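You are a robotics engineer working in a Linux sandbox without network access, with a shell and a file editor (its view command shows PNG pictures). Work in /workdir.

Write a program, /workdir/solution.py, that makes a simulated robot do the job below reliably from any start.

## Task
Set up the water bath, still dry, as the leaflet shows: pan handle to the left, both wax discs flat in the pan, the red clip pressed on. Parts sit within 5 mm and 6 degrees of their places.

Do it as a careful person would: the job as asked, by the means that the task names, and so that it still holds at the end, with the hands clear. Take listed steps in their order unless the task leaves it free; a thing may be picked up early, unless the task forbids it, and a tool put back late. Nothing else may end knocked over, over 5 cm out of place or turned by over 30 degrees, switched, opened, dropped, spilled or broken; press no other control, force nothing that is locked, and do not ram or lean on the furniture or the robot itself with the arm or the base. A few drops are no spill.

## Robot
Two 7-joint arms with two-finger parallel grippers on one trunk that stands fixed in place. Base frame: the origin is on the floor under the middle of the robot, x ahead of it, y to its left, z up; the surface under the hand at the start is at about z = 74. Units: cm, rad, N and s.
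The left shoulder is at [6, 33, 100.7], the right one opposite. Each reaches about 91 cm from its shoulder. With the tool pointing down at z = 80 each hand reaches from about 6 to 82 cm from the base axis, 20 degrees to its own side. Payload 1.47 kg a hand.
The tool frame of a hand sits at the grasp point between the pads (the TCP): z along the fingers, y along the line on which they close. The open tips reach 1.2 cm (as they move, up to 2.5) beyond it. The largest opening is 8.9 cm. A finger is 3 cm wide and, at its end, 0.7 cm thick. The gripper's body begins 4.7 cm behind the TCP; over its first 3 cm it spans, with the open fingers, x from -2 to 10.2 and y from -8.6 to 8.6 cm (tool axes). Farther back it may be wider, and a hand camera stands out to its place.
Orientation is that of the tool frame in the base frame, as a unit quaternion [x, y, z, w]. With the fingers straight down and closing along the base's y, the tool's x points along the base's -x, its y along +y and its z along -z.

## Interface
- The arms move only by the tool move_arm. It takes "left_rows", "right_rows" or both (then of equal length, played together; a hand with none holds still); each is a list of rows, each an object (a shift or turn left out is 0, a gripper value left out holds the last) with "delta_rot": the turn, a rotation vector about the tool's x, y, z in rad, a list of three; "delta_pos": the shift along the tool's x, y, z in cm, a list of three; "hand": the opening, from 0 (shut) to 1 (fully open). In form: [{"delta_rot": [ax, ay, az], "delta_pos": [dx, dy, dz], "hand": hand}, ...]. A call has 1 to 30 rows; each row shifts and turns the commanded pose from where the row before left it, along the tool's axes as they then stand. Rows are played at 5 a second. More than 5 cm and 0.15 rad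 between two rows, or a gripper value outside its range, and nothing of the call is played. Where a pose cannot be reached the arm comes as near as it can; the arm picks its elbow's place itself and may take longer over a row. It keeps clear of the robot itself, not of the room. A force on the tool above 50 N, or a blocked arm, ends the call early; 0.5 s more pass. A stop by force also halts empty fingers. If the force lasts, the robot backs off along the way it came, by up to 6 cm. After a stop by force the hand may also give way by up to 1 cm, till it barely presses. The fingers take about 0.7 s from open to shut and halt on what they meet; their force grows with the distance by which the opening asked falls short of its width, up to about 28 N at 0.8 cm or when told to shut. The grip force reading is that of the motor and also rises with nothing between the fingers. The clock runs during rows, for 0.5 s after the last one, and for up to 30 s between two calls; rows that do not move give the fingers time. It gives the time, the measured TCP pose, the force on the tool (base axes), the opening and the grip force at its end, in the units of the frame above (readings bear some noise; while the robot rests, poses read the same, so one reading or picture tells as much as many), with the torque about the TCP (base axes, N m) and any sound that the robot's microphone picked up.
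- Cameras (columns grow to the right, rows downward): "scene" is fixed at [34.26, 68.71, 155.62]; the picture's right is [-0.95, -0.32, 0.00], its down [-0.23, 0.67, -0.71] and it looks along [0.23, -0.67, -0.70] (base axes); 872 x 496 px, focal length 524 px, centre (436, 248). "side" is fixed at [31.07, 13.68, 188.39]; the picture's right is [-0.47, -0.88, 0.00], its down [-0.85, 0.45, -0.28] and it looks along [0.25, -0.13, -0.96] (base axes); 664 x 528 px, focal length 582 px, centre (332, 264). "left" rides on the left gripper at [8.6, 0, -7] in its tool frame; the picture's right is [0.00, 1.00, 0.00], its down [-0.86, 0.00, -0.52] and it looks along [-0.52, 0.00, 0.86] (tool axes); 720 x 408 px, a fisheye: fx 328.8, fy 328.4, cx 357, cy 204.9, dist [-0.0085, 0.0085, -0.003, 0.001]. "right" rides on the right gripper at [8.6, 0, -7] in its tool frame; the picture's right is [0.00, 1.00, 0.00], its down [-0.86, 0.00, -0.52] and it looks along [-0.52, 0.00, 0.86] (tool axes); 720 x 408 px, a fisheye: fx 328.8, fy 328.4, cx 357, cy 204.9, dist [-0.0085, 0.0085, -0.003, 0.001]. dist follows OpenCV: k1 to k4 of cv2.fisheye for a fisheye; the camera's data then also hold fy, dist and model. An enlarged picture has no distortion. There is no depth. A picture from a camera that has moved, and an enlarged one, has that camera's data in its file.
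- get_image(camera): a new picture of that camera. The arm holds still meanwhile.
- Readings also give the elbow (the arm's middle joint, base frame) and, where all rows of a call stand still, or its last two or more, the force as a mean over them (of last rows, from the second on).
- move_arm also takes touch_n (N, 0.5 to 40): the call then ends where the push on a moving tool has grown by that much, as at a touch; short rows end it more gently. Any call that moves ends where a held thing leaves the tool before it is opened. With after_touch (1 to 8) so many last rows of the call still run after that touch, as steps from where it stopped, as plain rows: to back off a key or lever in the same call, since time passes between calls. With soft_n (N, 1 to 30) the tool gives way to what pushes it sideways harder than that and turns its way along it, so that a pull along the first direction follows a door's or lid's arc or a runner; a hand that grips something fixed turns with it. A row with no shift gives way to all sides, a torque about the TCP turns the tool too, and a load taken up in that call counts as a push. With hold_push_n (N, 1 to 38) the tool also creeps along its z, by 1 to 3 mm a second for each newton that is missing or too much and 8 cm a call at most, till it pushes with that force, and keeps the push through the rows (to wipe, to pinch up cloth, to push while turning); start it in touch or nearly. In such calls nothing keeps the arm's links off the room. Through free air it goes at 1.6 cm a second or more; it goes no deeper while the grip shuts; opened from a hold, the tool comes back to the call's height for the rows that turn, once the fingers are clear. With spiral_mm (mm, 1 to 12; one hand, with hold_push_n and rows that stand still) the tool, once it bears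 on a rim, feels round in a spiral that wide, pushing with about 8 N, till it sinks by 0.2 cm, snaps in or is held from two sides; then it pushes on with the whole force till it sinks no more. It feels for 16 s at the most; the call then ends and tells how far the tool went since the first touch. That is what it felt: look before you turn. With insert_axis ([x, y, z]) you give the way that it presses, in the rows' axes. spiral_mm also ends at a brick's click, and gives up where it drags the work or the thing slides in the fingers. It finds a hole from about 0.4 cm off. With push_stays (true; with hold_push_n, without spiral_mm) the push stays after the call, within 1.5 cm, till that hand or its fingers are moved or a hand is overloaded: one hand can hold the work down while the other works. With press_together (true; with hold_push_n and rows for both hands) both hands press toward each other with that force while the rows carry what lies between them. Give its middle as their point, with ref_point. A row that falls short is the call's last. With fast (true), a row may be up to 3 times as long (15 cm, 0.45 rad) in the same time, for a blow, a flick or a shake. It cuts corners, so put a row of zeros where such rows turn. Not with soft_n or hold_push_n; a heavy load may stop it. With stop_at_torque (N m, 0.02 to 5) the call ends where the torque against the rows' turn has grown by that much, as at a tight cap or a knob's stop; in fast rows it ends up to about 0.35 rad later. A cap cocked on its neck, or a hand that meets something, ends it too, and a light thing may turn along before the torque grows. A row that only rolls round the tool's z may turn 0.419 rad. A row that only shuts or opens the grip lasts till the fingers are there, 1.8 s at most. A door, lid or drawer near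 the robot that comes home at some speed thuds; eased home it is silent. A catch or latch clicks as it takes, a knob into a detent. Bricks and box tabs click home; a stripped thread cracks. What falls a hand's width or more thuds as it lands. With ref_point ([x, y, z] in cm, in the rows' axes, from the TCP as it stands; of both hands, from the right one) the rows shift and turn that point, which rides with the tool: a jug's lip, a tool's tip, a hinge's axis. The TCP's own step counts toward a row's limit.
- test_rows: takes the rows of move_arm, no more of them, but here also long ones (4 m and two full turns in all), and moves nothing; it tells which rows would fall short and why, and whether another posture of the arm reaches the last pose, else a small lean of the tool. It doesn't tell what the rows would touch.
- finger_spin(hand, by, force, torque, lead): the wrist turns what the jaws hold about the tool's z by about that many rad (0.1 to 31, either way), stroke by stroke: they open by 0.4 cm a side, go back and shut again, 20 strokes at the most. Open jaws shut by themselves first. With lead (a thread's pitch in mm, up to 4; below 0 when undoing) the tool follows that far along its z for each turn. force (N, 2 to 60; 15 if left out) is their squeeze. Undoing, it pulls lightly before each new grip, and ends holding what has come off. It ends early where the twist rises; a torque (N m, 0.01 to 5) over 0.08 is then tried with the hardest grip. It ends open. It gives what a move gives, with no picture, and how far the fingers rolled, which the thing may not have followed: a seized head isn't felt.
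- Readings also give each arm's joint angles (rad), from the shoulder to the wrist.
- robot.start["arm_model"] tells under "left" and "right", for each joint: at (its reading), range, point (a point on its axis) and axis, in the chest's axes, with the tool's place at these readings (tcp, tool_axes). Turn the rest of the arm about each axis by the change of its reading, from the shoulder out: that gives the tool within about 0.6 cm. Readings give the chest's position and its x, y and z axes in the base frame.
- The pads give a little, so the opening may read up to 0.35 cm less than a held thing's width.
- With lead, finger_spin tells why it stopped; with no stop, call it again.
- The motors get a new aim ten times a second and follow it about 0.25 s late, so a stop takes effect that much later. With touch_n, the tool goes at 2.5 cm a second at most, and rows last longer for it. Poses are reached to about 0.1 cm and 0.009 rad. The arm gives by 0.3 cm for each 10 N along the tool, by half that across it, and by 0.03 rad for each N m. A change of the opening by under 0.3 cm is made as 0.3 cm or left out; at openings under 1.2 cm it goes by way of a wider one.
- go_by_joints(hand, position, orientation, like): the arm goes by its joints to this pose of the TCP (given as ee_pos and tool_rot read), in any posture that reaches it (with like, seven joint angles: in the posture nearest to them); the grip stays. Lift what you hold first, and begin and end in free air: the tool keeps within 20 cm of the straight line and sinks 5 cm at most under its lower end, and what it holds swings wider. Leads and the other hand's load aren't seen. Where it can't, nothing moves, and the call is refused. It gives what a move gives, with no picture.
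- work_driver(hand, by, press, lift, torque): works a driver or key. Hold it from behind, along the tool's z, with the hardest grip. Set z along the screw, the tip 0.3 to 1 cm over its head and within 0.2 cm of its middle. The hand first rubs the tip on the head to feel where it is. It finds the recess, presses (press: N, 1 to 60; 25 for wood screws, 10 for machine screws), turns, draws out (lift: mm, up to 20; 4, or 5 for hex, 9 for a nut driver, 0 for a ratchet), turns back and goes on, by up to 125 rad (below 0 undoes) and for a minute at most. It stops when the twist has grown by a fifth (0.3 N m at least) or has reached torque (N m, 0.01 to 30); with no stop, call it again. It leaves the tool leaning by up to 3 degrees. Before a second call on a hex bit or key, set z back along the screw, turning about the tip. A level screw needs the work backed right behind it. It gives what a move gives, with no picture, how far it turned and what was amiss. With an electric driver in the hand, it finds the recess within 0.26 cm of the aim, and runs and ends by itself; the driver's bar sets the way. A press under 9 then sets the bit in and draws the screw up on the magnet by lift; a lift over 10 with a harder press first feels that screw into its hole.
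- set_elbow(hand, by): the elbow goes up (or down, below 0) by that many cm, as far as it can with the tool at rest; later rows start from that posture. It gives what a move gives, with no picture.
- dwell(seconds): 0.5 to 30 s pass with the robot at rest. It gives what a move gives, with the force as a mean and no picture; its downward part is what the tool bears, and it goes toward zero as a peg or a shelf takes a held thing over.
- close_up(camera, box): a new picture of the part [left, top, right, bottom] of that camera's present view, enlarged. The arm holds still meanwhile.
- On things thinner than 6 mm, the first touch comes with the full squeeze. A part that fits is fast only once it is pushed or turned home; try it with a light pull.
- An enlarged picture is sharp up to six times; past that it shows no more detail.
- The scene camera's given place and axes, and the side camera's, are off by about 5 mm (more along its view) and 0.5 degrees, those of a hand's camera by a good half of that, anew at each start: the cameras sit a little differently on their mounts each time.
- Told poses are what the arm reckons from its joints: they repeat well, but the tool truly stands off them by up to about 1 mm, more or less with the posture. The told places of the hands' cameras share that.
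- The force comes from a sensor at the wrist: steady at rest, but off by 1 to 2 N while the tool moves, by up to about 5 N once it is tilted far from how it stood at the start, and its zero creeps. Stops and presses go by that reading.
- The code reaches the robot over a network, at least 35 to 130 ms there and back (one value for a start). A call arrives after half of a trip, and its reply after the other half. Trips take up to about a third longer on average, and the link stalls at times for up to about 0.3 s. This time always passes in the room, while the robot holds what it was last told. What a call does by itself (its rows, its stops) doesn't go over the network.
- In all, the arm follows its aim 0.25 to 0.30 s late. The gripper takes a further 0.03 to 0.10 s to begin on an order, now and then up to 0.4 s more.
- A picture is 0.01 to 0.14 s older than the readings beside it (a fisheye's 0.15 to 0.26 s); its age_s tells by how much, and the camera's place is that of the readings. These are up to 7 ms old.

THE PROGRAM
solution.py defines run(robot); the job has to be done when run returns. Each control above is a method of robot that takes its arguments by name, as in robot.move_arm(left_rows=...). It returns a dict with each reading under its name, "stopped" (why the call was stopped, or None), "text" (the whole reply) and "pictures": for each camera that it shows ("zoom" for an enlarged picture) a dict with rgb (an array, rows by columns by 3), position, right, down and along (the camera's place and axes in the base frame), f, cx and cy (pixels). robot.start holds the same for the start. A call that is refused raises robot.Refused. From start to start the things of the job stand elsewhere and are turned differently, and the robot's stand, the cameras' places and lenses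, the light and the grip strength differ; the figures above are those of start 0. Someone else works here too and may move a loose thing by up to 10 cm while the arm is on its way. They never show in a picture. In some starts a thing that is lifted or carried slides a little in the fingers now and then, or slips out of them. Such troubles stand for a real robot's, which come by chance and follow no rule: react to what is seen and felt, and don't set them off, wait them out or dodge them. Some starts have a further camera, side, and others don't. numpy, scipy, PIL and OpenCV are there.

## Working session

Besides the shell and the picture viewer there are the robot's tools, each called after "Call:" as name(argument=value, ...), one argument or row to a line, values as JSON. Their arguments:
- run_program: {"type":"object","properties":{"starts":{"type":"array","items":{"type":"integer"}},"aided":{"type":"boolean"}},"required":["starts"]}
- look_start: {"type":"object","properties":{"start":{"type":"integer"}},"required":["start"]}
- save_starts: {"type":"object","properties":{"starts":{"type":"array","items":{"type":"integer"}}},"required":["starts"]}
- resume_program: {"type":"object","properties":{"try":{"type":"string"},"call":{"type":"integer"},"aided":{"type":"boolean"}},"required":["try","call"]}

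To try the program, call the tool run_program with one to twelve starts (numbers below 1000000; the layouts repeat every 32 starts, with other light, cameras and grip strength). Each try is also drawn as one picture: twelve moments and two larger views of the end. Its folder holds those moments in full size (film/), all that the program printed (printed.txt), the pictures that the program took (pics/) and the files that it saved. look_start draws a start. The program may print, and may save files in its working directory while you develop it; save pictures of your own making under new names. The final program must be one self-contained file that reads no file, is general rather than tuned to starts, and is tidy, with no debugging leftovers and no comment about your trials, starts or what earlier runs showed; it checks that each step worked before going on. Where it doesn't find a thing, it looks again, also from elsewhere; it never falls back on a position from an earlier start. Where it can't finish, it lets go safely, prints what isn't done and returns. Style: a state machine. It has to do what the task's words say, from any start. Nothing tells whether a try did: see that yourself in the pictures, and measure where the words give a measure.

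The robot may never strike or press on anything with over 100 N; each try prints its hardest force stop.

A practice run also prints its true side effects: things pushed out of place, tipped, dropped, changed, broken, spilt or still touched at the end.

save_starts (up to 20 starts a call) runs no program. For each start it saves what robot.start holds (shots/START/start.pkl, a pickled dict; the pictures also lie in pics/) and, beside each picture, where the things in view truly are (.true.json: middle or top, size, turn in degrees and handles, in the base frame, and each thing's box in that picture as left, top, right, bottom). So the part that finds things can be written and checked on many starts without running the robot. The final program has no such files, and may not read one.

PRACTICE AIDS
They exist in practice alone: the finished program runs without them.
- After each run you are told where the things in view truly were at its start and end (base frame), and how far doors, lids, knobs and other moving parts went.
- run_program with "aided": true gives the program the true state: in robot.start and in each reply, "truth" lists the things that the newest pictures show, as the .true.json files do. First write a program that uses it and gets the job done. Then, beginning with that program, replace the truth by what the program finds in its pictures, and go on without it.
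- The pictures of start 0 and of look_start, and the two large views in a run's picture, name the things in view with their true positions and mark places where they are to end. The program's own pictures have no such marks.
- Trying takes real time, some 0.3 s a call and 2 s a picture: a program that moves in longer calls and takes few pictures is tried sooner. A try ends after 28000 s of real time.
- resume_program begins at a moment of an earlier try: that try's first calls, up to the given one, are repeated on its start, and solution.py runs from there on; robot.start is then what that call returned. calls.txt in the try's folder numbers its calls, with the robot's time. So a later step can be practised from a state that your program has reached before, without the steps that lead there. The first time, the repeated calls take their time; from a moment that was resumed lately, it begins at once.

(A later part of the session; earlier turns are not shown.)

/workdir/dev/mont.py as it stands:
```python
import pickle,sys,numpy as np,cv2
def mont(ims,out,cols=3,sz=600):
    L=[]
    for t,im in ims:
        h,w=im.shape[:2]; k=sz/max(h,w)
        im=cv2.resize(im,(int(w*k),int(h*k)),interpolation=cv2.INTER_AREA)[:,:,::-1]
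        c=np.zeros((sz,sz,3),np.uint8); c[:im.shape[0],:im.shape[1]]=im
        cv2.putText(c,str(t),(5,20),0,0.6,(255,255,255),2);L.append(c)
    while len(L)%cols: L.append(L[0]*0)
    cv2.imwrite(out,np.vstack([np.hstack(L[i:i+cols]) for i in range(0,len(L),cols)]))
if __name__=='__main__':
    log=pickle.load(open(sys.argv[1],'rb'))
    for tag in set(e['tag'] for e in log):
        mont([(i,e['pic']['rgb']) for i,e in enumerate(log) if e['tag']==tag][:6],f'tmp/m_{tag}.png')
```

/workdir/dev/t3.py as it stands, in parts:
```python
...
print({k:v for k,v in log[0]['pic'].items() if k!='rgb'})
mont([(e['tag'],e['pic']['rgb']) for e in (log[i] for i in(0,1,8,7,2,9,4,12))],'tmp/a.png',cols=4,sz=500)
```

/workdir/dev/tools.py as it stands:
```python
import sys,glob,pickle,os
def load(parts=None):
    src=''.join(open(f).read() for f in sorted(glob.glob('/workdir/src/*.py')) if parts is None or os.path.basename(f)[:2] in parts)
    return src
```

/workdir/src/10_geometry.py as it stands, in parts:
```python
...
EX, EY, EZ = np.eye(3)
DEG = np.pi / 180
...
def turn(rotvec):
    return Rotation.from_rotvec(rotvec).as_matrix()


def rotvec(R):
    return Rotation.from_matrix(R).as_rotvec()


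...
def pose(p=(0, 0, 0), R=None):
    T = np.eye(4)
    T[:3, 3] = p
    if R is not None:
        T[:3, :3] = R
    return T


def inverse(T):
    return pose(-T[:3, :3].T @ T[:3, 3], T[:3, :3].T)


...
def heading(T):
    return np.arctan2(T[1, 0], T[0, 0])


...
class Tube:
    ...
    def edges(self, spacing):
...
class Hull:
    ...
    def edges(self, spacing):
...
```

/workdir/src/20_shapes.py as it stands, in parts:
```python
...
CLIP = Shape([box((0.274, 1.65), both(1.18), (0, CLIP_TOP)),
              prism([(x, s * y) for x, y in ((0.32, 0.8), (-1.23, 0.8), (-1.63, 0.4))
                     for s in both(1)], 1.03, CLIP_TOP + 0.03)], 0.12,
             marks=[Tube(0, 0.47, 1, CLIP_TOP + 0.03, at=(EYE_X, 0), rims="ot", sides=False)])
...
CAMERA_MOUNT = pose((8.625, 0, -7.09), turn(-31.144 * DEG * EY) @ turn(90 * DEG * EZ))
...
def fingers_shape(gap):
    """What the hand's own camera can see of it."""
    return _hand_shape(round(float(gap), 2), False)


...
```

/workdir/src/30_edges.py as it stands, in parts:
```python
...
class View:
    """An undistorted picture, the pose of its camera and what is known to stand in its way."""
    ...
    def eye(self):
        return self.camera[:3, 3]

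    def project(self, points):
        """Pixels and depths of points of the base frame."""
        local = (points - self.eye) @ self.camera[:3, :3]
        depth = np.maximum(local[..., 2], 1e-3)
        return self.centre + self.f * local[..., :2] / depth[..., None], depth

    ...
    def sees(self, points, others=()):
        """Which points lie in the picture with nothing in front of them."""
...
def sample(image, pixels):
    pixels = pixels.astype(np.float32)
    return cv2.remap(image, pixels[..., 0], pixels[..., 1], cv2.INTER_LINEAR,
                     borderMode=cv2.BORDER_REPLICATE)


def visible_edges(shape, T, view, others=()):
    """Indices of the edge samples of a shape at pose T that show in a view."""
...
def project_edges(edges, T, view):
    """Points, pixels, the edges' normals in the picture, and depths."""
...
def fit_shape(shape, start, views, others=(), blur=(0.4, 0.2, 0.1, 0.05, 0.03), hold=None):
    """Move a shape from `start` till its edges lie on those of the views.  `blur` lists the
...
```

Call:
run_program(
  starts=[0,1,2,3,4,5,6,7,8,9,10,11],
  aided=true,
)

```text
start 0: the program ran to its end; ended at 97 s after 110 calls; force stops 0; side effects: none; picture: runs/008_start0/film.png
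truly, at the start (base frame, cm): enamel pot middle [67.9, 28.0, 78.3], turned 167.0 degrees; trivet middle [50.5, 28.6, 76.1], turned 93.0 degrees; steam collar middle [71.1, -41.2, 76.7], turned -77.0 degrees; melting pan middle [53.5, -40.2, 80.4], turned -83.0 degrees; wax disc middle [49.2, 10.5, 76.1], turned -114.0 degrees; wax disc middle [62.2, 10.4, 76.1], turned 8.0 degrees; dial thermometer middle [54.1, -20.8, 77.2], turned 48.0 degrees; thermometer clip middle [62.6, -22.7, 76.4], turned -18.0 degrees; wax warmer middle [62.4, -7.0, 78.2], turned -90.0 degrees; yellow work board middle [62.0, -7.0, 76.9], turned -90.0 degrees
truly, at the end (base frame, cm): enamel pot middle [67.9, 28.0, 78.3], turned 167.0 degrees; trivet middle [50.5, 28.6, 76.1], turned 93.0 degrees; steam collar middle [71.1, -41.2, 76.7], turned -77.0 degrees; melting pan middle [53.5, -40.2, 80.4], turned -83.0 degrees; wax disc middle [49.2, 10.5, 76.1], turned -114.0 degrees; wax disc middle [62.2, 10.4, 76.1], turned 8.0 degrees; dial thermometer middle [54.1, -20.8, 77.2], turned 48.0 degrees; thermometer clip middle [62.6, -22.7, 76.4], turned -18.0 degrees; wax warmer middle [62.4, -7.0, 78.2], turned -90.0 degrees; yellow work board middle [62.0, -7.0, 76.9], turned -90.0 degrees; water bath leaflet middle [92.2, 2.8, 87.3], turned -98.0 degrees

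start 1: the program ran to its end; ended at 42 s after 34 calls; force stops 0; side effects: none; picture: runs/008_start1/film.png
truly, at the start (base frame, cm): enamel pot middle [73.2, 42.2, 78.3], turned 148.0 degrees; trivet middle [51.7, 42.1, 76.1], turned 29.0 degrees; steam collar middle [73.2, -27.1, 76.7], turned -65.0 degrees; melting pan middle [52.5, -17.2, 80.4], turned -90.0 degrees; wax disc middle [55.7, 24.9, 76.1], turned -4.0 degrees; wax disc middle [63.0, 22.5, 76.1], turned -90.0 degrees; dial thermometer middle [74.0, 17.9, 77.2], turned -12.0 degrees; thermometer clip middle [74.7, -9.8, 76.4], turned 177.0 degrees; wax warmer middle [62.4, 8.0, 78.2], turned -90.0 degrees; yellow work board middle [62.0, 8.0, 76.9], turned -90.0 degrees
truly, at the end (base frame, cm): enamel pot middle [73.2, 42.2, 78.3], turned 148.0 degrees; trivet middle [51.7, 42.1, 76.1], turned 29.0 degrees; steam collar middle [73.2, -27.1, 76.7], turned -65.0 degrees; melting pan middle [52.5, -17.2, 80.4], turned -90.0 degrees; wax disc middle [55.7, 24.9, 76.1], turned -4.0 degrees; wax disc middle [63.0, 22.5, 76.1], turned -90.0 degrees; dial thermometer middle [74.0, 17.9, 77.2], turned -12.0 degrees; thermometer clip middle [74.7, -9.8, 76.4], turned 177.0 degrees

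start 2: the program ran to its end; ended at 42 s after 34 calls; force stops 0; side effects: none; picture: runs/008_start2/film.png
truly, at the start (base frame, cm): enamel pot middle [73.2, 41.7, 78.3], turned 170.0 degrees; trivet middle [54.0, 41.3, 76.1], turned -140.0 degrees; steam collar middle [77.2, -25.5, 76.7], turned -151.0 degrees; melting pan middle [55.0, -22.5, 80.4], turned 7.0 degrees; wax disc middle [51.3, 9.8, 76.1], turned -71.0 degrees; wax disc middle [59.9, 22.9, 76.1], turned 3.0 degrees; dial thermometer middle [74.5, 27.0, 77.2], turned 53.0 degrees; thermometer clip middle [65.2, -5.2, 76.4], turned 17.0 degrees; wax warmer middle [67.4, 8.0, 78.2], turned -90.0 degrees; yellow work board middle [67.0, 8.0, 76.9], turned -90.0 degrees
truly, at the end (base frame, cm): enamel pot middle [73.2, 41.7, 78.3], turned 170.0 degrees; trivet middle [54.0, 41.3, 76.1], turned -140.0 degrees; steam collar middle [77.2, -25.5, 76.7], turned -151.0 degrees; melting pan middle [55.0, -22.5, 80.4], turned 7.0 degrees; wax disc middle [51.3, 9.8, 76.1], turned -71.0 degrees; wax disc middle [59.9, 22.9, 76.1], turned 3.0 degrees; dial thermometer middle [74.5, 27.0, 77.2], turned 53.0 degrees; thermometer clip middle [65.2, -5.2, 76.4], turned 17.0 degrees

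start 3: the program ran to its end; ended at 42 s after 34 calls; force stops 0; side effects: none; picture: runs/008_start3/film.png
truly, at the start (base frame, cm): enamel pot middle [75.9, 37.0, 78.3], turned -147.0 degrees; trivet middle [50.0, 41.1, 76.1], turned 138.0 degrees; steam collar middle [69.2, -33.6, 76.7], turned -180.0 degrees; melting pan middle [49.4, -25.5, 80.4], turned 17.0 degrees; wax disc middle [52.3, 16.8, 76.1], turned -63.0 degrees; wax disc middle [72.1, 16.9, 76.1], turned -61.0 degrees; dial thermometer middle [48.8, 0.2, 77.2], turned 91.0 degrees; thermometer clip middle [54.8, -7.9, 76.4], turned 7.0 degrees; wax warmer middle [62.4, 3.0, 78.2], turned -90.0 degrees; yellow work board middle [62.0, 3.0, 76.9], turned -90.0 degrees
truly, at the end (base frame, cm): enamel pot middle [75.9, 37.0, 78.3], turned -147.0 degrees; trivet middle [50.0, 41.1, 76.1], turned 138.0 degrees; steam collar middle [69.2, -33.6, 76.7], turned -180.0 degrees; melting pan middle [49.4, -25.5, 80.4], turned 17.0 degrees; wax disc middle [52.3, 16.8, 76.1], turned -63.0 degrees; wax disc middle [72.1, 16.9, 76.1], turned -61.0 degrees; dial thermometer middle [48.8, 0.2, 77.2], turned 91.0 degrees; thermometer clip middle [54.8, -7.9, 76.4], turned 7.0 degrees

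start 4: the program ran to its end; ended at 45 s after 34 calls; force stops 0; side effects: none; picture: runs/008_start4/film.png
truly, at the start (base frame, cm): enamel pot middle [69.5, 31.5, 78.3], turned 0.0 degrees; trivet middle [53.1, 41.1, 76.1], turned -146.0 degrees; steam collar middle [70.8, -30.4, 76.7], turned -38.0 degrees; melting pan middle [52.5, -22.1, 80.4], turned -90.0 degrees; wax disc middle [45.6, 20.1, 76.0], turned -88.0 degrees; wax disc middle [65.5, 16.7, 76.1], turned 35.0 degrees; dial thermometer middle [76.9, -1.3, 77.2], turned 168.0 degrees; thermometer clip middle [60.4, -11.2, 76.4], turned -66.0 degrees; wax warmer middle [62.4, 3.0, 78.2], turned -90.0 degrees; yellow work board middle [62.0, 3.0, 76.9], turned -90.0 degrees
truly, at the end (base frame, cm): enamel pot middle [69.5, 31.5, 78.3], turned 0.0 degrees; trivet middle [53.1, 41.1, 76.1], turned -146.0 degrees; steam collar middle [70.8, -30.4, 76.7], turned -38.0 degrees; melting pan middle [52.5, -22.1, 80.4], turned -90.0 degrees; wax disc middle [45.6, 20.1, 76.0], turned -88.0 degrees; wax disc middle [65.5, 16.7, 76.1], turned 35.0 degrees; dial thermometer middle [76.9, -1.3, 77.2], turned 168.0 degrees; thermometer clip middle [60.4, -11.2, 76.4], turned -66.0 degrees

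start 5: the program ran to its end; ended at 41 s after 34 calls; force stops 0; side effects: none; picture: runs/008_start5/film.png
truly, at the start (base frame, cm): enamel pot middle [74.2, 39.9, 78.3], turned 16.0 degrees; trivet middle [46.6, 29.1, 76.1], turned -133.0 degrees; steam collar middle [69.0, -30.9, 76.7], turned -111.0 degrees; melting pan middle [52.5, -22.2, 80.4], turned -90.0 degrees; wax disc middle [51.3, 15.3, 76.1], turned -179.0 degrees; wax disc middle [72.2, 16.8, 76.1], turned -158.0 degrees; dial thermometer middle [63.5, 16.6, 77.2], turned 155.0 degrees; thermometer clip middle [54.8, -9.2, 76.4], turned -159.0 degrees; wax warmer middle [62.4, 3.0, 78.2], turned -90.0 degrees
truly, at the end (base frame, cm): enamel pot middle [74.2, 39.9, 78.3], turned 16.0 degrees; trivet middle [46.6, 29.1, 76.1], turned -133.0 degrees; steam collar middle [69.0, -30.9, 76.7], turned -111.0 degrees; melting pan middle [52.5, -22.2, 80.4], turned -90.0 degrees; wax disc middle [51.3, 15.3, 76.1], turned -179.0 degrees; wax disc middle [72.2, 16.8, 76.1], turned -158.0 degrees; dial thermometer middle [63.5, 16.6, 77.2], turned 155.0 degrees; thermometer clip middle [54.8, -9.2, 76.4], turned -159.0 degrees

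start 6: the program ran to its end; ended at 40 s after 34 calls; force stops 0; side effects: none; picture: runs/008_start6/film.png
truly, at the start (base frame, cm): enamel pot middle [79.1, 47.3, 78.3], turned 92.0 degrees; trivet middle [58.0, 51.2, 76.1], turned 125.0 degrees; steam collar middle [73.3, -19.9, 76.7], turned 69.0 degrees; melting pan middle [55.4, -20.7, 80.4], turned 77.0 degrees; wax disc middle [54.0, 19.2, 76.1], turned 93.0 degrees; wax disc middle [74.5, 25.4, 76.1], turned -129.0 degrees; dial thermometer middle [70.6, 1.0, 77.2], turned -117.0 degrees; thermometer clip middle [62.8, 0.1, 76.4], turned 152.0 degrees
truly, at the end (base frame, cm): enamel pot middle [79.1, 47.3, 78.3], turned 92.0 degrees; trivet middle [58.0, 51.2, 76.1], turned 125.0 degrees; steam collar middle [73.3, -19.9, 76.7], turned 69.0 degrees; melting pan middle [55.4, -20.7, 80.4], turned 77.0 degrees; wax disc middle [54.0, 19.2, 76.1], turned 93.0 degrees; wax disc middle [74.5, 25.4, 76.1], turned -129.0 degrees; dial thermometer middle [70.6, 1.0, 77.2], turned -117.0 degrees; thermometer clip middle [62.8, 0.1, 76.4], turned 152.0 degrees

start 7: the program ran to its end; ended at 41 s after 34 calls; force stops 0; side effects: none; picture: runs/008_start7/film.png
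truly, at the start (base frame, cm): enamel pot middle [72.2, 32.0, 78.3], turned -43.0 degrees; trivet middle [48.2, 29.5, 76.1], turned -40.0 degrees; steam collar middle [68.4, -35.4, 76.7], turned -10.0 degrees; melting pan middle [50.4, -32.2, 80.4], turned -92.0 degrees; wax disc middle [45.1, 6.5, 75.8], turned 38.0 degrees; wax disc middle [63.0, 12.5, 76.1], turned -90.0 degrees; dial thermometer middle [54.5, 13.3, 77.2], turned -84.0 degrees; thermometer clip middle [62.0, -14.5, 76.4], turned 88.0 degrees; wax warmer middle [62.4, -2.0, 78.2], turned -90.0 degrees; yellow work board middle [62.0, -2.0, 76.9], turned -90.0 degrees
truly, at the end (base frame, cm): enamel pot middle [72.2, 32.0, 78.3], turned -43.0 degrees; trivet middle [48.2, 29.5, 76.1], turned -40.0 degrees; steam collar middle [68.4, -35.4, 76.7], turned -10.0 degrees; melting pan middle [50.4, -32.2, 80.4], turned -92.0 degrees; wax disc middle [45.1, 6.5, 75.8], turned 38.0 degrees; wax disc middle [63.0, 12.5, 76.1], turned -90.0 degrees; dial thermometer middle [54.5, 13.3, 77.2], turned -84.0 degrees; thermometer clip middle [62.0, -14.5, 76.4], turned 88.0 degrees

start 8: the program ran to its end; ended at 41 s after 34 calls; force stops 0; side effects: none; picture: runs/008_start8/film.png
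truly, at the start (base frame, cm): enamel pot middle [71.5, 37.6, 78.3], turned 65.0 degrees; trivet middle [49.2, 40.6, 76.1], turned 27.0 degrees; steam collar middle [69.0, -25.5, 76.7], turned -90.0 degrees; melting pan middle [52.5, -22.2, 80.4], turned -90.0 degrees; wax disc middle [56.4, 18.1, 76.1], turned -5.0 degrees; wax disc middle [68.9, 15.9, 76.1], turned -173.0 degrees; dial thermometer middle [49.6, -7.7, 77.2], turned 105.0 degrees; thermometer clip middle [77.4, -9.0, 76.4], turned 92.0 degrees; wax warmer middle [62.4, 3.0, 78.2], turned -90.0 degrees; yellow work board middle [62.0, 3.0, 76.9], turned -90.0 degrees
truly, at the end (base frame, cm): enamel pot middle [71.5, 37.6, 78.3], turned 65.0 degrees; trivet middle [49.2, 40.6, 76.1], turned 27.0 degrees; steam collar middle [69.0, -25.5, 76.7], turned -90.0 degrees; melting pan middle [52.5, -22.2, 80.4], turned -90.0 degrees; wax disc middle [56.4, 18.1, 76.1], turned -5.0 degrees; wax disc middle [68.9, 15.9, 76.1], turned -173.0 degrees; dial thermometer middle [49.6, -7.7, 77.2], turned 105.0 degrees; thermometer clip middle [77.4, -9.0, 76.4], turned 92.0 degrees

start 9: the program ran to its end; ended at 41 s after 34 calls; force stops 0; side effects: none; picture: runs/008_start9/film.png
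truly, at the start (base frame, cm): enamel pot middle [71.9, 36.7, 78.3], turned 48.0 degrees; trivet middle [49.2, 20.9, 76.1], turned 119.0 degrees; steam collar middle [72.0, -30.2, 76.7], turned -179.0 degrees; melting pan middle [52.3, -18.1, 80.4], turned 114.0 degrees; wax disc middle [62.3, 18.0, 76.1], turned -110.0 degrees; wax disc middle [72.5, 19.6, 76.1], turned -72.0 degrees; dial thermometer middle [48.7, -2.5, 77.2], turned 123.0 degrees; thermometer clip middle [64.5, -10.6, 76.9], turned -90.0 degrees; wax warmer middle [62.4, 3.0, 78.2], turned -90.0 degrees; yellow work board middle [62.0, 3.0, 76.9], turned -90.0 degrees
truly, at the end (base frame, cm): enamel pot middle [71.9, 36.7, 78.3], turned 48.0 degrees; trivet middle [49.2, 20.9, 76.1], turned 119.0 degrees; steam collar middle [72.0, -30.2, 76.7], turned -179.0 degrees; melting pan middle [52.3, -18.1, 80.4], turned 114.0 degrees; wax disc middle [62.3, 18.0, 76.1], turned -110.0 degrees; wax disc middle [72.5, 19.6, 76.1], turned -72.0 degrees; dial thermometer middle [48.7, -2.5, 77.2], turned 123.0 degrees; thermometer clip middle [64.5, -10.6, 76.9], turned -90.0 degrees

start 10: the program ran to its end; ended at 42 s after 34 calls; force stops 0; side effects: none; picture: runs/008_start10/film.png
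truly, at the start (base frame, cm): enamel pot middle [67.5, 37.5, 78.3], turned -14.0 degrees; trivet middle [49.3, 37.4, 76.1], turned 42.0 degrees; steam collar middle [72.1, -32.7, 76.7], turned 131.0 degrees; melting pan middle [54.6, -41.6, 77.6], turned 94.0 degrees; wax disc middle [51.6, 18.2, 76.1], turned 100.0 degrees; wax disc middle [67.2, 18.2, 76.1], turned 160.0 degrees; dial thermometer middle [51.4, -9.7, 77.2], turned 23.0 degrees; thermometer clip middle [61.3, -8.9, 76.4], turned -88.0 degrees; wax warmer middle [62.4, 3.0, 78.2], turned -90.0 degrees; yellow work board middle [62.0, 3.0, 76.9], turned -90.0 degrees
truly, at the end (base frame, cm): enamel pot middle [67.5, 37.5, 78.3], turned -14.0 degrees; trivet middle [49.3, 37.4, 76.1], turned 42.0 degrees; steam collar middle [72.1, -32.7, 76.7], turned 131.0 degrees; melting pan middle [54.6, -41.6, 77.6], turned 94.0 degrees; wax disc middle [51.6, 18.2, 76.1], turned 100.0 degrees; wax disc middle [67.2, 18.2, 76.1], turned 160.0 degrees; dial thermometer middle [51.4, -9.7, 77.2], turned 23.0 degrees; thermometer clip middle [61.3, -8.9, 76.4], turned -88.0 degrees

start 11: the program ran to its end; ended at 40 s after 34 calls; force stops 0; side effects: none; picture: runs/008_start11/film.png
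truly, at the start (base frame, cm): enamel pot middle [71.1, 35.4, 78.3], turned -90.0 degrees; trivet middle [49.2, 24.1, 76.1], turned -84.0 degrees; steam collar middle [72.3, -28.4, 76.7], turned -176.0 degrees; melting pan middle [51.3, -32.7, 80.4], turned -49.0 degrees; wax disc middle [48.8, 8.3, 76.1], turned 102.0 degrees; wax disc middle [63.0, 17.5, 76.1], turned -90.0 degrees; dial thermometer middle [74.8, -2.0, 77.2], turned -142.0 degrees; thermometer clip middle [64.6, -9.1, 76.4], turned 179.0 degrees; wax warmer middle [62.4, 3.0, 78.2], turned -90.0 degrees; yellow work board middle [62.0, 3.0, 76.9], turned -90.0 degrees
truly, at the end (base frame, cm): enamel pot middle [71.1, 35.4, 78.3], turned -90.0 degrees; trivet middle [49.2, 24.1, 76.1], turned -84.0 degrees; steam collar middle [72.3, -28.4, 76.7], turned -176.0 degrees; melting pan middle [51.3, -32.7, 80.4], turned -49.0 degrees; wax disc middle [48.8, 8.3, 76.1], turned 102.0 degrees; wax disc middle [63.0, 17.5, 76.1], turned -90.0 degrees; dial thermometer middle [74.8, -2.0, 77.2], turned -142.0 degrees; thermometer clip middle [64.6, -9.1, 76.4], turned 179.0 degrees
```

```bash
cd /workdir; cat > dev/lib.py <<'E'
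import sys; sys.path.insert(0,'/workdir/dev')
from tools import *
from mont import mont
import time,json
exec(load())
np.set_printoptions(precision=3,suppress=True,linewidth=170)
def told(p): return pose(p['position'],Rotation.from_matrix(np.array([p['right'],p['down'],p['along']]).T).as_matrix())
def mkview(e,err=None):
    T=told(e['pic']); return View(e['pic'],T@(np.eye(4) if err is None else err[e['cam']]),[(fingers_shape(e['state'][e['cam']+'_finger_gap']),T@inverse(CAMERA_MOUNT))])
def overlay(v,items,others=(),crop=True,out=600,pad=30):
    px=[]
    for sh,T in items:
        i=visible_edges(sh,T,v,others); px.append(project_edges(sh.edges[i],T,v)[1])
    px=np.vstack(px)
    lo,hi=(px.min(0)-pad,px.max(0)+pad) if crop and len(px) else (np.zeros(2),v.size)
    k=out/max(hi-lo); M=np.array([[k,0,-k*lo[0]],[0,k,-k*lo[1]]])
    im=cv2.warpAffine(v.rgb,M,(out,out),flags=cv2.INTER_CUBIC); im=np.clip(im*1.3,0,255).astype(np.uint8)
    for u in (px-lo)*k: cv2.circle(im,(int(u[0]*16),int(u[1]*16)),16,(0,255,0),-1,cv2.LINE_AA,4)
    return im
def vec(T): return np.r_[T[:3,3],rotvec(T[:3,:3])/DEG]
E
cat > dev/t4.py <<'E'
from lib import *
def calib(e):
    v=mkview(e); sh,T=v.covers.pop(); 
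    f=fit_shape(sh,T,[v],blur=(.3,.2,.1,.05,.03,.02,.015),hold=np.diag([10,10,10,4e4,4e4,4e4]))
    return inverse(v.camera)@T@inverse(f.pose)@v.camera,f
for k in range(12):
    log=pickle.load(open(f'runs/008_start{k}/log.pkl','rb'))
    print(k,*[f"{vec(E).round(2)} {f.score:.2f}" for e in log if e['tag']=='fingers' for E,f in[calib(e)]],sep='  ')
log=pickle.load(open(f'runs/008_start0/log.pkl','rb'))
err={e['cam']:calib(e)[0] for e in log if e['tag']=='fingers'}
T0=pose([62.517,-22.708,75.317],turn(EZ*-17.82*DEG))
for e in log:
    if e['tag']=='step':
        v=mkview(e,err); C=told(e['pic'])@inverse(CAMERA_MOUNT)
        f=fit_shape(CLIP,T0,[v],blur=(.1,.05,.03,.02),hold=np.diag([1,1,1e6,1e7,1e7,10]))
        print(e['aim'][:2,3],'cam',(vec(C)-vec(e['aim']))[:3],'ee',e['state']['right_ee_pos']-e['aim'][:3,3],'clip',f.pose[:3,3],round(heading(f.pose)/DEG,2),round(f.score,2))
E
python3 dev/t4.py
```

```text
0  [ 0.3  -0.21 -0.06 -0.09  0.1   0.18] 0.73  [ 0.3  -0.2  -0.08 -0.01  0.12  0.18] 0.82  [ 0.18 -0.12 -0.33  0.05 -0.07 -0.16] 0.74  [ 0.18 -0.13 -0.34  0.04 -0.09 -0.18] 0.78
1  [-0.11 -0.21 -0.08  0.15 -0.14  0.09] 0.76  [-0.11 -0.22 -0.11  0.18 -0.13  0.08] 0.79  [-0.22  0.3   0.18 -0.07 -0.17  0.15] 0.73  [-0.21  0.31  0.15  0.02 -0.19  0.16] 0.83
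2  [ 0.05 -0.1  -0.08 -0.09 -0.05  0.17] 0.72  [ 0.04 -0.1  -0.11 -0.05 -0.03  0.16] 0.78  [ 0.07  0.23  0.64 -0.23  0.1  -0.22] 0.72  [ 0.08  0.24  0.61 -0.09  0.09 -0.18] 0.81
3  [ 0.12 -0.02  0.18 -0.09 -0.17 -0.05] 0.74  [ 0.13 -0.02  0.15 -0.08 -0.19 -0.04] 0.79  [ 0.   -0.08 -0.2   0.23  0.08 -0.06] 0.74  [ 0.   -0.08 -0.23  0.25  0.09 -0.06] 0.82
4  [ 0.12 -0.21 -0.25  0.01 -0.01  0.02] 0.71  [ 0.11 -0.2  -0.29  0.1   0.01 -0.01] 0.76  [ 0.28  0.12  0.24  0.05 -0.03  0.03] 0.75  [ 0.29  0.12  0.22  0.13 -0.01  0.03] 0.84
5  [-0.14 -0.22 -0.24  0.16 -0.02  0.34] 0.74  [-0.14 -0.22 -0.23  0.11 -0.02  0.3 ] 0.78  [ 0.12  0.11  0.3  -0.01 -0.07 -0.39] 0.76  [ 0.12  0.11  0.3   0.01 -0.05 -0.38] 0.84
6  [-0.23 -0.04 -0.09  0.07  0.06 -0.02] 0.74  [-0.24 -0.04 -0.13  0.12  0.08 -0.06] 0.78  [ 0.07 -0.06  0.56 -0.01  0.03  0.03] 0.74  [ 0.08 -0.06  0.53  0.07  0.01  0.07] 0.82
7  [ 0.17  0.1  -0.06 -0.14 -0.    0.28] 0.72  [ 0.18  0.1  -0.09 -0.09  0.01  0.31] 0.82  [ 0.34 -0.19  0.2   0.09 -0.07 -0.14] 0.76  [ 0.34 -0.2   0.17  0.1  -0.06 -0.13] 0.81
8  [-0.22  0.18 -0.52 -0.07 -0.13  0.3 ] 0.77  [-0.21  0.19 -0.53  0.   -0.14  0.26] 0.82  [-0.17 -0.04  0.3  -0.16  0.05 -0.14] 0.75  [-0.17 -0.03  0.3  -0.08  0.06 -0.16] 0.85
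9  [-0.11  0.05  0.56 -0.08 -0.45 -0.26] 0.77  [-0.1   0.06  0.54  0.01 -0.52 -0.23] 0.80  [ 0.15  0.14  0.5  -0.26 -0.   -0.  ] 0.78  [ 0.15  0.14  0.49 -0.21  0.03 -0.02] 0.85
10  [-0.27  0.02 -0.1   0.13 -0.25 -0.08] 0.75  [-0.27  0.03 -0.12  0.23 -0.25 -0.09] 0.80  [ 0.14  0.16 -0.39  0.06  0.09 -0.09] 0.75  [ 0.14  0.15 -0.41  0.07  0.1  -0.09] 0.83
11  [-0.07  0.17  0.17 -0.05  0.12 -0.13] 0.77  [-0.07  0.18  0.17  0.02  0.15 -0.13] 0.82  [-0.3   0.03 -0.12  0.08 -0.09  0.07] 0.75  [-0.3   0.04 -0.12  0.16 -0.06  0.07] 0.83
[ 62.5 -22.7] cam [-0.028 -0.02  -0.01 ] ee [-0.02  0.03  0.  ] clip [ 62.502 -22.745  75.317] -17.84 0.77
[ 62.54 -22.7 ] cam [-0.069 -0.02  -0.019] ee [-0.06  0.03  0.  ] clip [ 62.502 -22.743  75.317] -17.81 0.78
[ 62.58 -22.7 ] cam [-0.017  0.008 -0.007] ee [-0.01  0.07  0.  ] clip [ 62.494 -22.752  75.317] -17.88 0.77
[ 62.62 -22.7 ] cam [-0.016 -0.094 -0.046] ee [-0.01 -0.03 -0.01] clip [ 62.517 -22.74   75.317] -17.84 0.77
[ 62.66 -22.7 ] cam [-0.056 -0.094 -0.036] ee [-0.05 -0.03  0.  ] clip [ 62.513 -22.745  75.317] -17.87 0.77
[ 62.7 -22.7] cam [ 0.001 -0.049 -0.02 ] ee [ 0.03 -0.03 -0.03] clip [ 62.51  -22.731  75.317] -17.95 0.77
[ 62.74 -22.7 ] cam [-0.039 -0.049 -0.03 ] ee [-0.01 -0.02 -0.04] clip [ 62.514 -22.728  75.317] -17.86 0.77
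[ 62.7 -22.7] cam [ 0.001 -0.049 -0.03 ] ee [ 0.03 -0.02 -0.03] clip [ 62.514 -22.73   75.317] -17.87 0.78
[ 62.66 -22.7 ] cam [ 0.041 -0.049 -0.03 ] ee [ 0.07 -0.03 -0.04] clip [ 62.514 -22.729  75.317] -17.88 0.78
[ 62.62 -22.7 ] cam [-0.007 -0.102 -0.028] ee [-0.01 -0.05 -0.04] clip [ 62.517 -22.748  75.317] -17.89 0.77
[ 62.58 -22.7 ] cam [-0.007 -0.051 -0.039] ee [ 0.02  0.04 -0.02] clip [ 62.503 -22.761  75.317] -17.79 0.77
[ 62.54 -22.7 ] cam [ 0.033 -0.051 -0.039] ee [ 0.06  0.04 -0.02] clip [ 62.503 -22.759  75.317] -17.81 0.78
[ 62.5 -22.7] cam [-0.036 -0.053 -0.037] ee [-0.01 -0.03 -0.03] clip [ 62.486 -22.735  75.317] -17.77 0.78
[ 62.5  -22.66] cam [-0.045 -0.033 -0.047] ee [-0.03  0.02 -0.03] clip [ 62.5   -22.737  75.317] -17.81 0.78
[ 62.5  -22.62] cam [-0.045 -0.063 -0.047] ee [-0.03 -0.02 -0.03] clip [ 62.501 -22.73   75.317] -17.77 0.77
[ 62.5  -22.58] cam [ 0.02   0.009 -0.008] ee [ 0.04  0.08 -0.03] clip [ 62.493 -22.761  75.317] -17.82 0.77
[ 62.5  -22.54] cam [ 0.02  -0.031 -0.007] ee [ 0.04  0.04 -0.03] clip [ 62.494 -22.767  75.317] -17.82 0.77
[ 62.5 -22.5] cam [ 0.02  -0.071 -0.008] ee [ 0.04  0.   -0.03] clip [ 62.494 -22.765  75.317] -17.81 0.77
[ 62.5  -22.46] cam [-0.015  0.001 -0.032] ee [ 0.01  0.03 -0.01] clip [ 62.497 -22.725  75.317] -17.76 0.77
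[ 62.5 -22.5] cam [-0.015  0.041 -0.032] ee [ 0.01  0.07 -0.01] clip [ 62.497 -22.726  75.317] -17.75 0.77
[ 62.5  -22.54] cam [ 0.004 -0.02  -0.04 ] ee [ 0.02  0.03 -0.03] clip [ 62.487 -22.73   75.317] -17.8 0.77
[ 62.5  -22.58] cam [ 0.005  0.019 -0.04 ] ee [ 0.02  0.07 -0.03] clip [ 62.488 -22.732  75.317] -17.77 0.77
[ 62.5  -22.62] cam [-0.036 -0.071 -0.03 ] ee [-0.01 -0.01 -0.03] clip [ 62.505 -22.737  75.317] -17.76 0.78
[ 62.5  -22.66] cam [-0.036 -0.031 -0.03 ] ee [-0.01  0.03 -0.02] clip [ 62.504 -22.737  75.317] -17.82 0.77
[ 62.5 -22.7] cam [-0.036  0.009 -0.03 ] ee [-0.01  0.07 -0.03] clip [ 62.505 -22.737  75.317] -17.82 0.77
```

```bash
cd /workdir; cat >> dev/lib.py <<'E'
def calib(e):
    v=mkview(e); sh,T=v.covers.pop(); 
    f=fit_shape(sh,T,[v],blur=(.3,.2,.1,.05,.03,.02,.015),hold=np.diag([10,10,10,4e4,4e4,4e4]))
    return inverse(v.camera)@T@inverse(f.pose)@v.camera,f
def survey(k,run='008'):
    log=pickle.load(open(f'/workdir/runs/{run}_start{k}/log.pkl','rb'))
    err={e['cam']:calib(e)[0] for e in log if e['tag']=='fingers'}
    truth={(t['name'],tuple(t['centre'])):t for e in log for t in e['truth'] or []}
    tr={}
    for (n,c),t in truth.items():
        if not any(np.linalg.norm(np.subtract(c,u['centre']))<1 for u in tr.get(n,[])): tr.setdefault(n,[]).append(t)
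    return [mkview(e,err) for e in log if e['tag']=='survey'],[mkview(e,err) for e in log if e['tag']=='leaflet'],tr
E
cat > dev/t5.py <<'E'
from lib import *
ims=[]
for k in range(12):
    V,L,tr=survey(k); w=np.array(tr['wax warmer'][0]['centre'])
    def col(p):
        out=[]
        for v in V:
            if v.sees(np.array([p],float))[0]: out.append(sample(v.smooth,v.project(np.array([[p]],float))[0])[0,0])
        c=np.median(out,0) if out else np.ones(3); return f'{c[0]:3.0f} {c[1]/c[0]:.2f} {c[2]/c[0]:.2f}'
    pan=tr['melting pan'][0]; a=pan['yaw']*DEG
    lf=tr.get('water bath leaflet',[{}])[0]
    print(k,'board',col(w+[0,-22,-3]),'| wood',col(w+[18.5,-22,-4]),'| disc',col(tr['wax disc'][0]['centre']),'| clip',col(tr['thermometer clip'][0]['centre']),'| handle',col(np.array(pan['centre'])+[-5*np.cos(a),-5*np.sin(a),2.7]),'| pot',col(tr['enamel pot'][0]['centre']),'| plate',col(w+[0,0,2.8]),np.subtract(lf['centre'],w),lf['yaw'],lf['size'])
    ims.append((k,V[3 if k in(1,9,10) else 1].rgb))
mont(ims,'tmp/a.png',cols=4,sz=500)
E
python3 dev/t5.py
```

```text
0 board 178 0.79 0.22 | wood 119 0.71 0.51 | disc  61 2.05 2.22 | clip 164 0.40 0.38 | handle  89 0.60 0.53 | pot 181 0.95 0.92 | plate  69 0.88 0.85 [29.8  9.8  9.1] -98.0 [42.0, 19.3, 26.5]Traceback (most recent call last):
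  File "/workdir/dev/t5.py", line 12, in <module>
    print(k,'board',col(w+[0,-22,-3]),'| wood',col(w+[18.5,-22,-4]),'| disc',col(tr['wax disc'][0]['centre']),'| clip',col(tr['thermometer clip'][0]['centre']),'| handle',col(np.array(pan['centre'])+[-5*np.cos(a),-5*np.sin(a),2.7]),'| pot',col(tr['enamel pot'][0]['centre']),'| plate',col(w+[0,0,2.8]),np.subtract(lf['centre'],w),lf['yaw'],lf['size'])
                                                                                                                                                                                                                                                                                                                          ~~^^^^^^^^^^
KeyError: 'centre'
```

View /workdir/tmp/a.png

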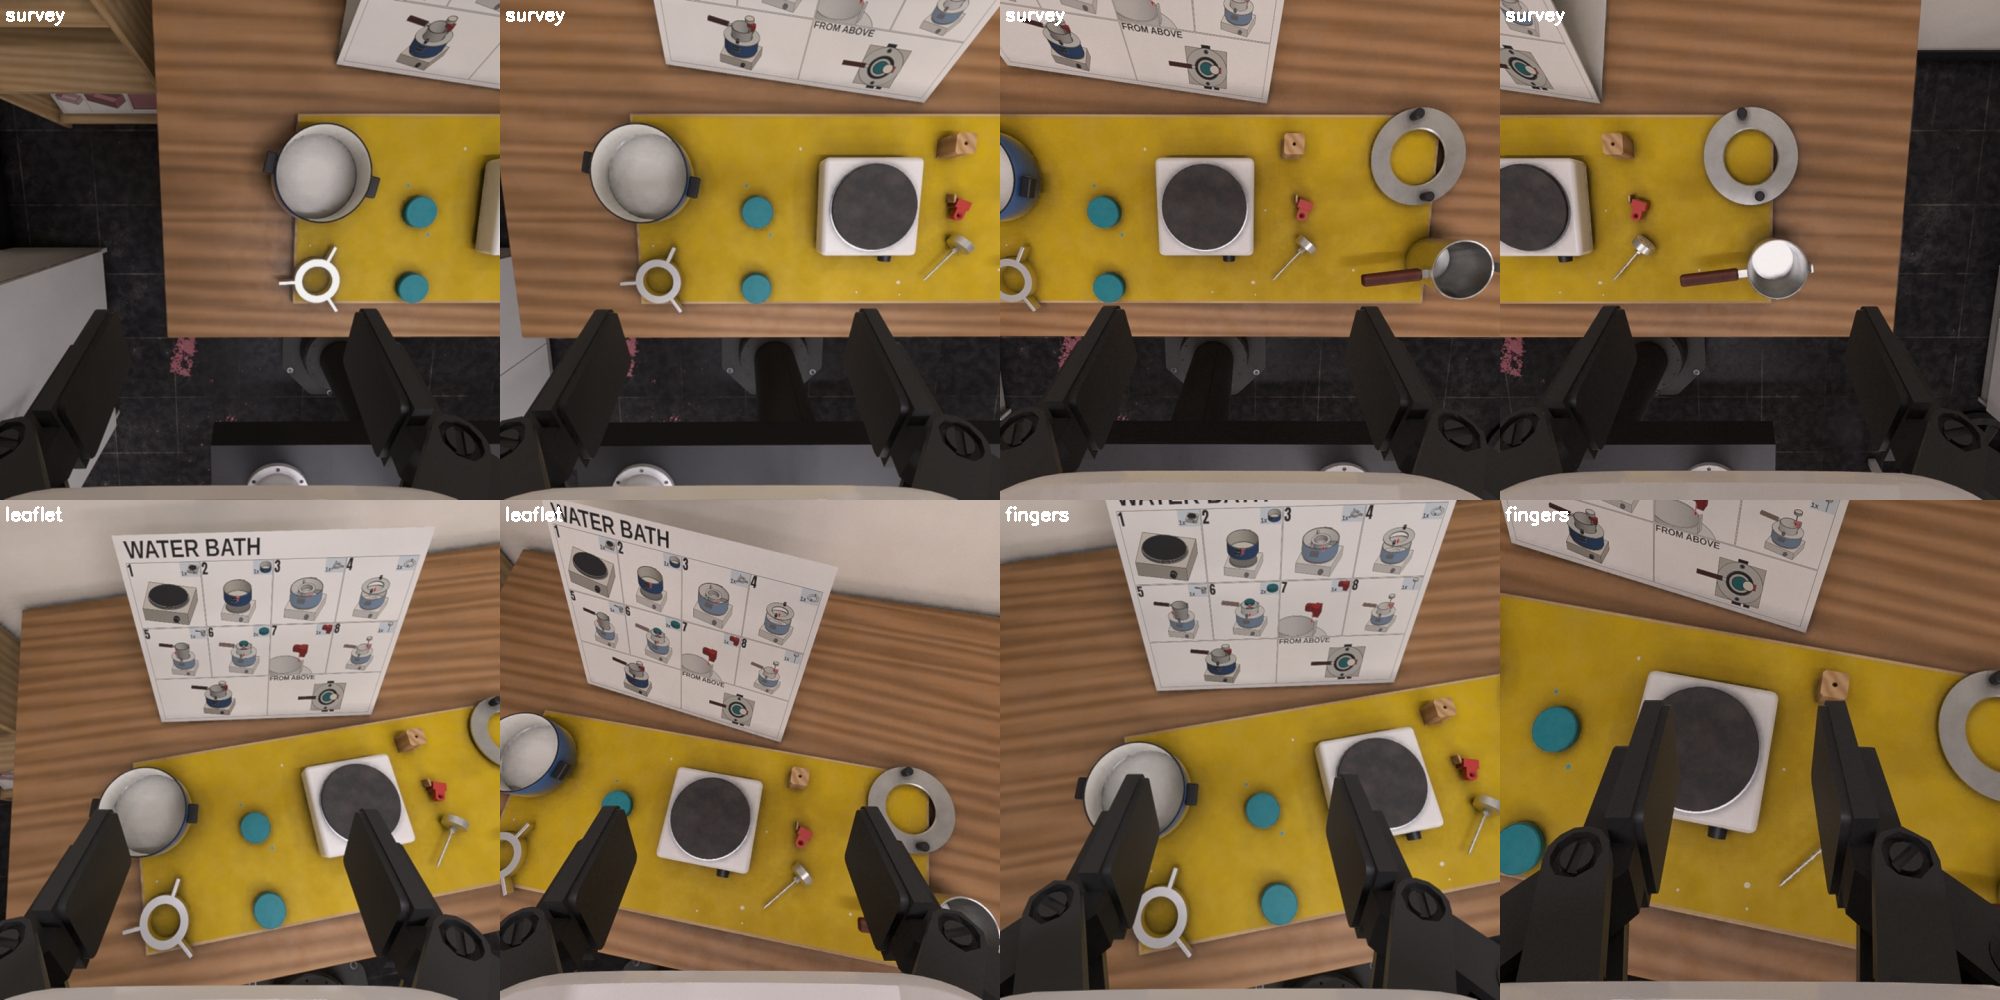

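```bash
cd /workdir; sed -i "s/,np.subtract(lf\['centre'\],w),lf\['yaw'\],lf\['size'\])/)/" dev/t5.py; python3 dev/t5.py 2>&1 | cut -c1-200
```

```text
0 board 178 0.79 0.22 | wood 119 0.71 0.51 | disc  61 2.05 2.22 | clip 164 0.40 0.38 | handle  89 0.60 0.53 | pot 181 0.95 0.92 | plate  69 0.88 0.85
1 board 161 0.84 0.25 | wood 111 0.79 0.58 | disc  47 2.68 2.92 | clip 159 0.39 0.35 | handle  90 0.66 0.61 | pot 183 1.02 1.01 | plate  67 0.95 0.93
2 board 190 0.83 0.22 | wood 129 0.75 0.50 | disc  60 2.21 2.29 | clip 167 0.43 0.39 | handle  91 0.68 0.59 | pot 191 0.98 0.91 | plate  69 0.93 0.86
3 board 156 0.84 0.22 | wood 139 0.97 0.92 | disc  49 2.20 2.26 | clip 138 0.47 0.46 | handle  76 0.71 0.65 | pot 165 0.98 0.91 | plate  56 0.92 0.85
4 board 205 0.81 0.23 | wood 147 0.74 0.52 | disc  59 2.47 2.57 | clip 197 0.41 0.37 | handle 120 0.62 0.55 | pot 233 0.93 0.88 | plate  86 0.88 0.84
5 board 224 0.83 0.26 | wood 164 0.76 0.55 | disc  87 1.97 2.05 | clip 218 0.50 0.50 | handle 128 0.66 0.62 | pot 254 0.98 0.93 | plate  99 0.90 0.85
6 board 187 0.82 0.24 | wood 174 0.96 0.94 | disc  59 2.26 2.40 | clip 174 0.44 0.42 | handle  93 0.71 0.68 | pot 195 0.92 0.89 | plate  73 0.87 0.85
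7 board 204 0.82 0.23 | wood 148 0.75 0.52 | disc  57 2.49 2.61 | clip 203 0.41 0.36 | handle 114 0.64 0.55 | pot 216 0.97 0.91 | plate  78 0.92 0.87
8 board 152 0.83 0.21 | wood 109 0.73 0.49 | disc  45 2.36 2.36 | clip 148 0.36 0.30 | handle  86 0.62 0.53 | pot 174 0.99 0.93 | plate  57 0.92 0.86
9 board 178 0.84 0.23 | wood 125 0.76 0.53 | disc  51 2.52 2.65 | clip 160 0.43 0.39 | handle  89 0.64 0.58 | pot 188 0.97 0.91 | plate  66 0.92 0.88
10 board 200 0.80 0.23 | wood 135 0.73 0.52 | disc  60 2.33 2.50 | clip 192 0.35 0.33 | handle 103 0.62 0.47 | pot 189 0.95 0.92 | plate  74 0.90 0.88
11 board 176 0.80 0.22 | wood 120 0.73 0.51 | disc  57 2.15 2.29 | clip 160 0.40 0.37 | handle  88 0.62 0.56 | pot 183 0.96 0.92 | plate  63 0.91 0.88
```

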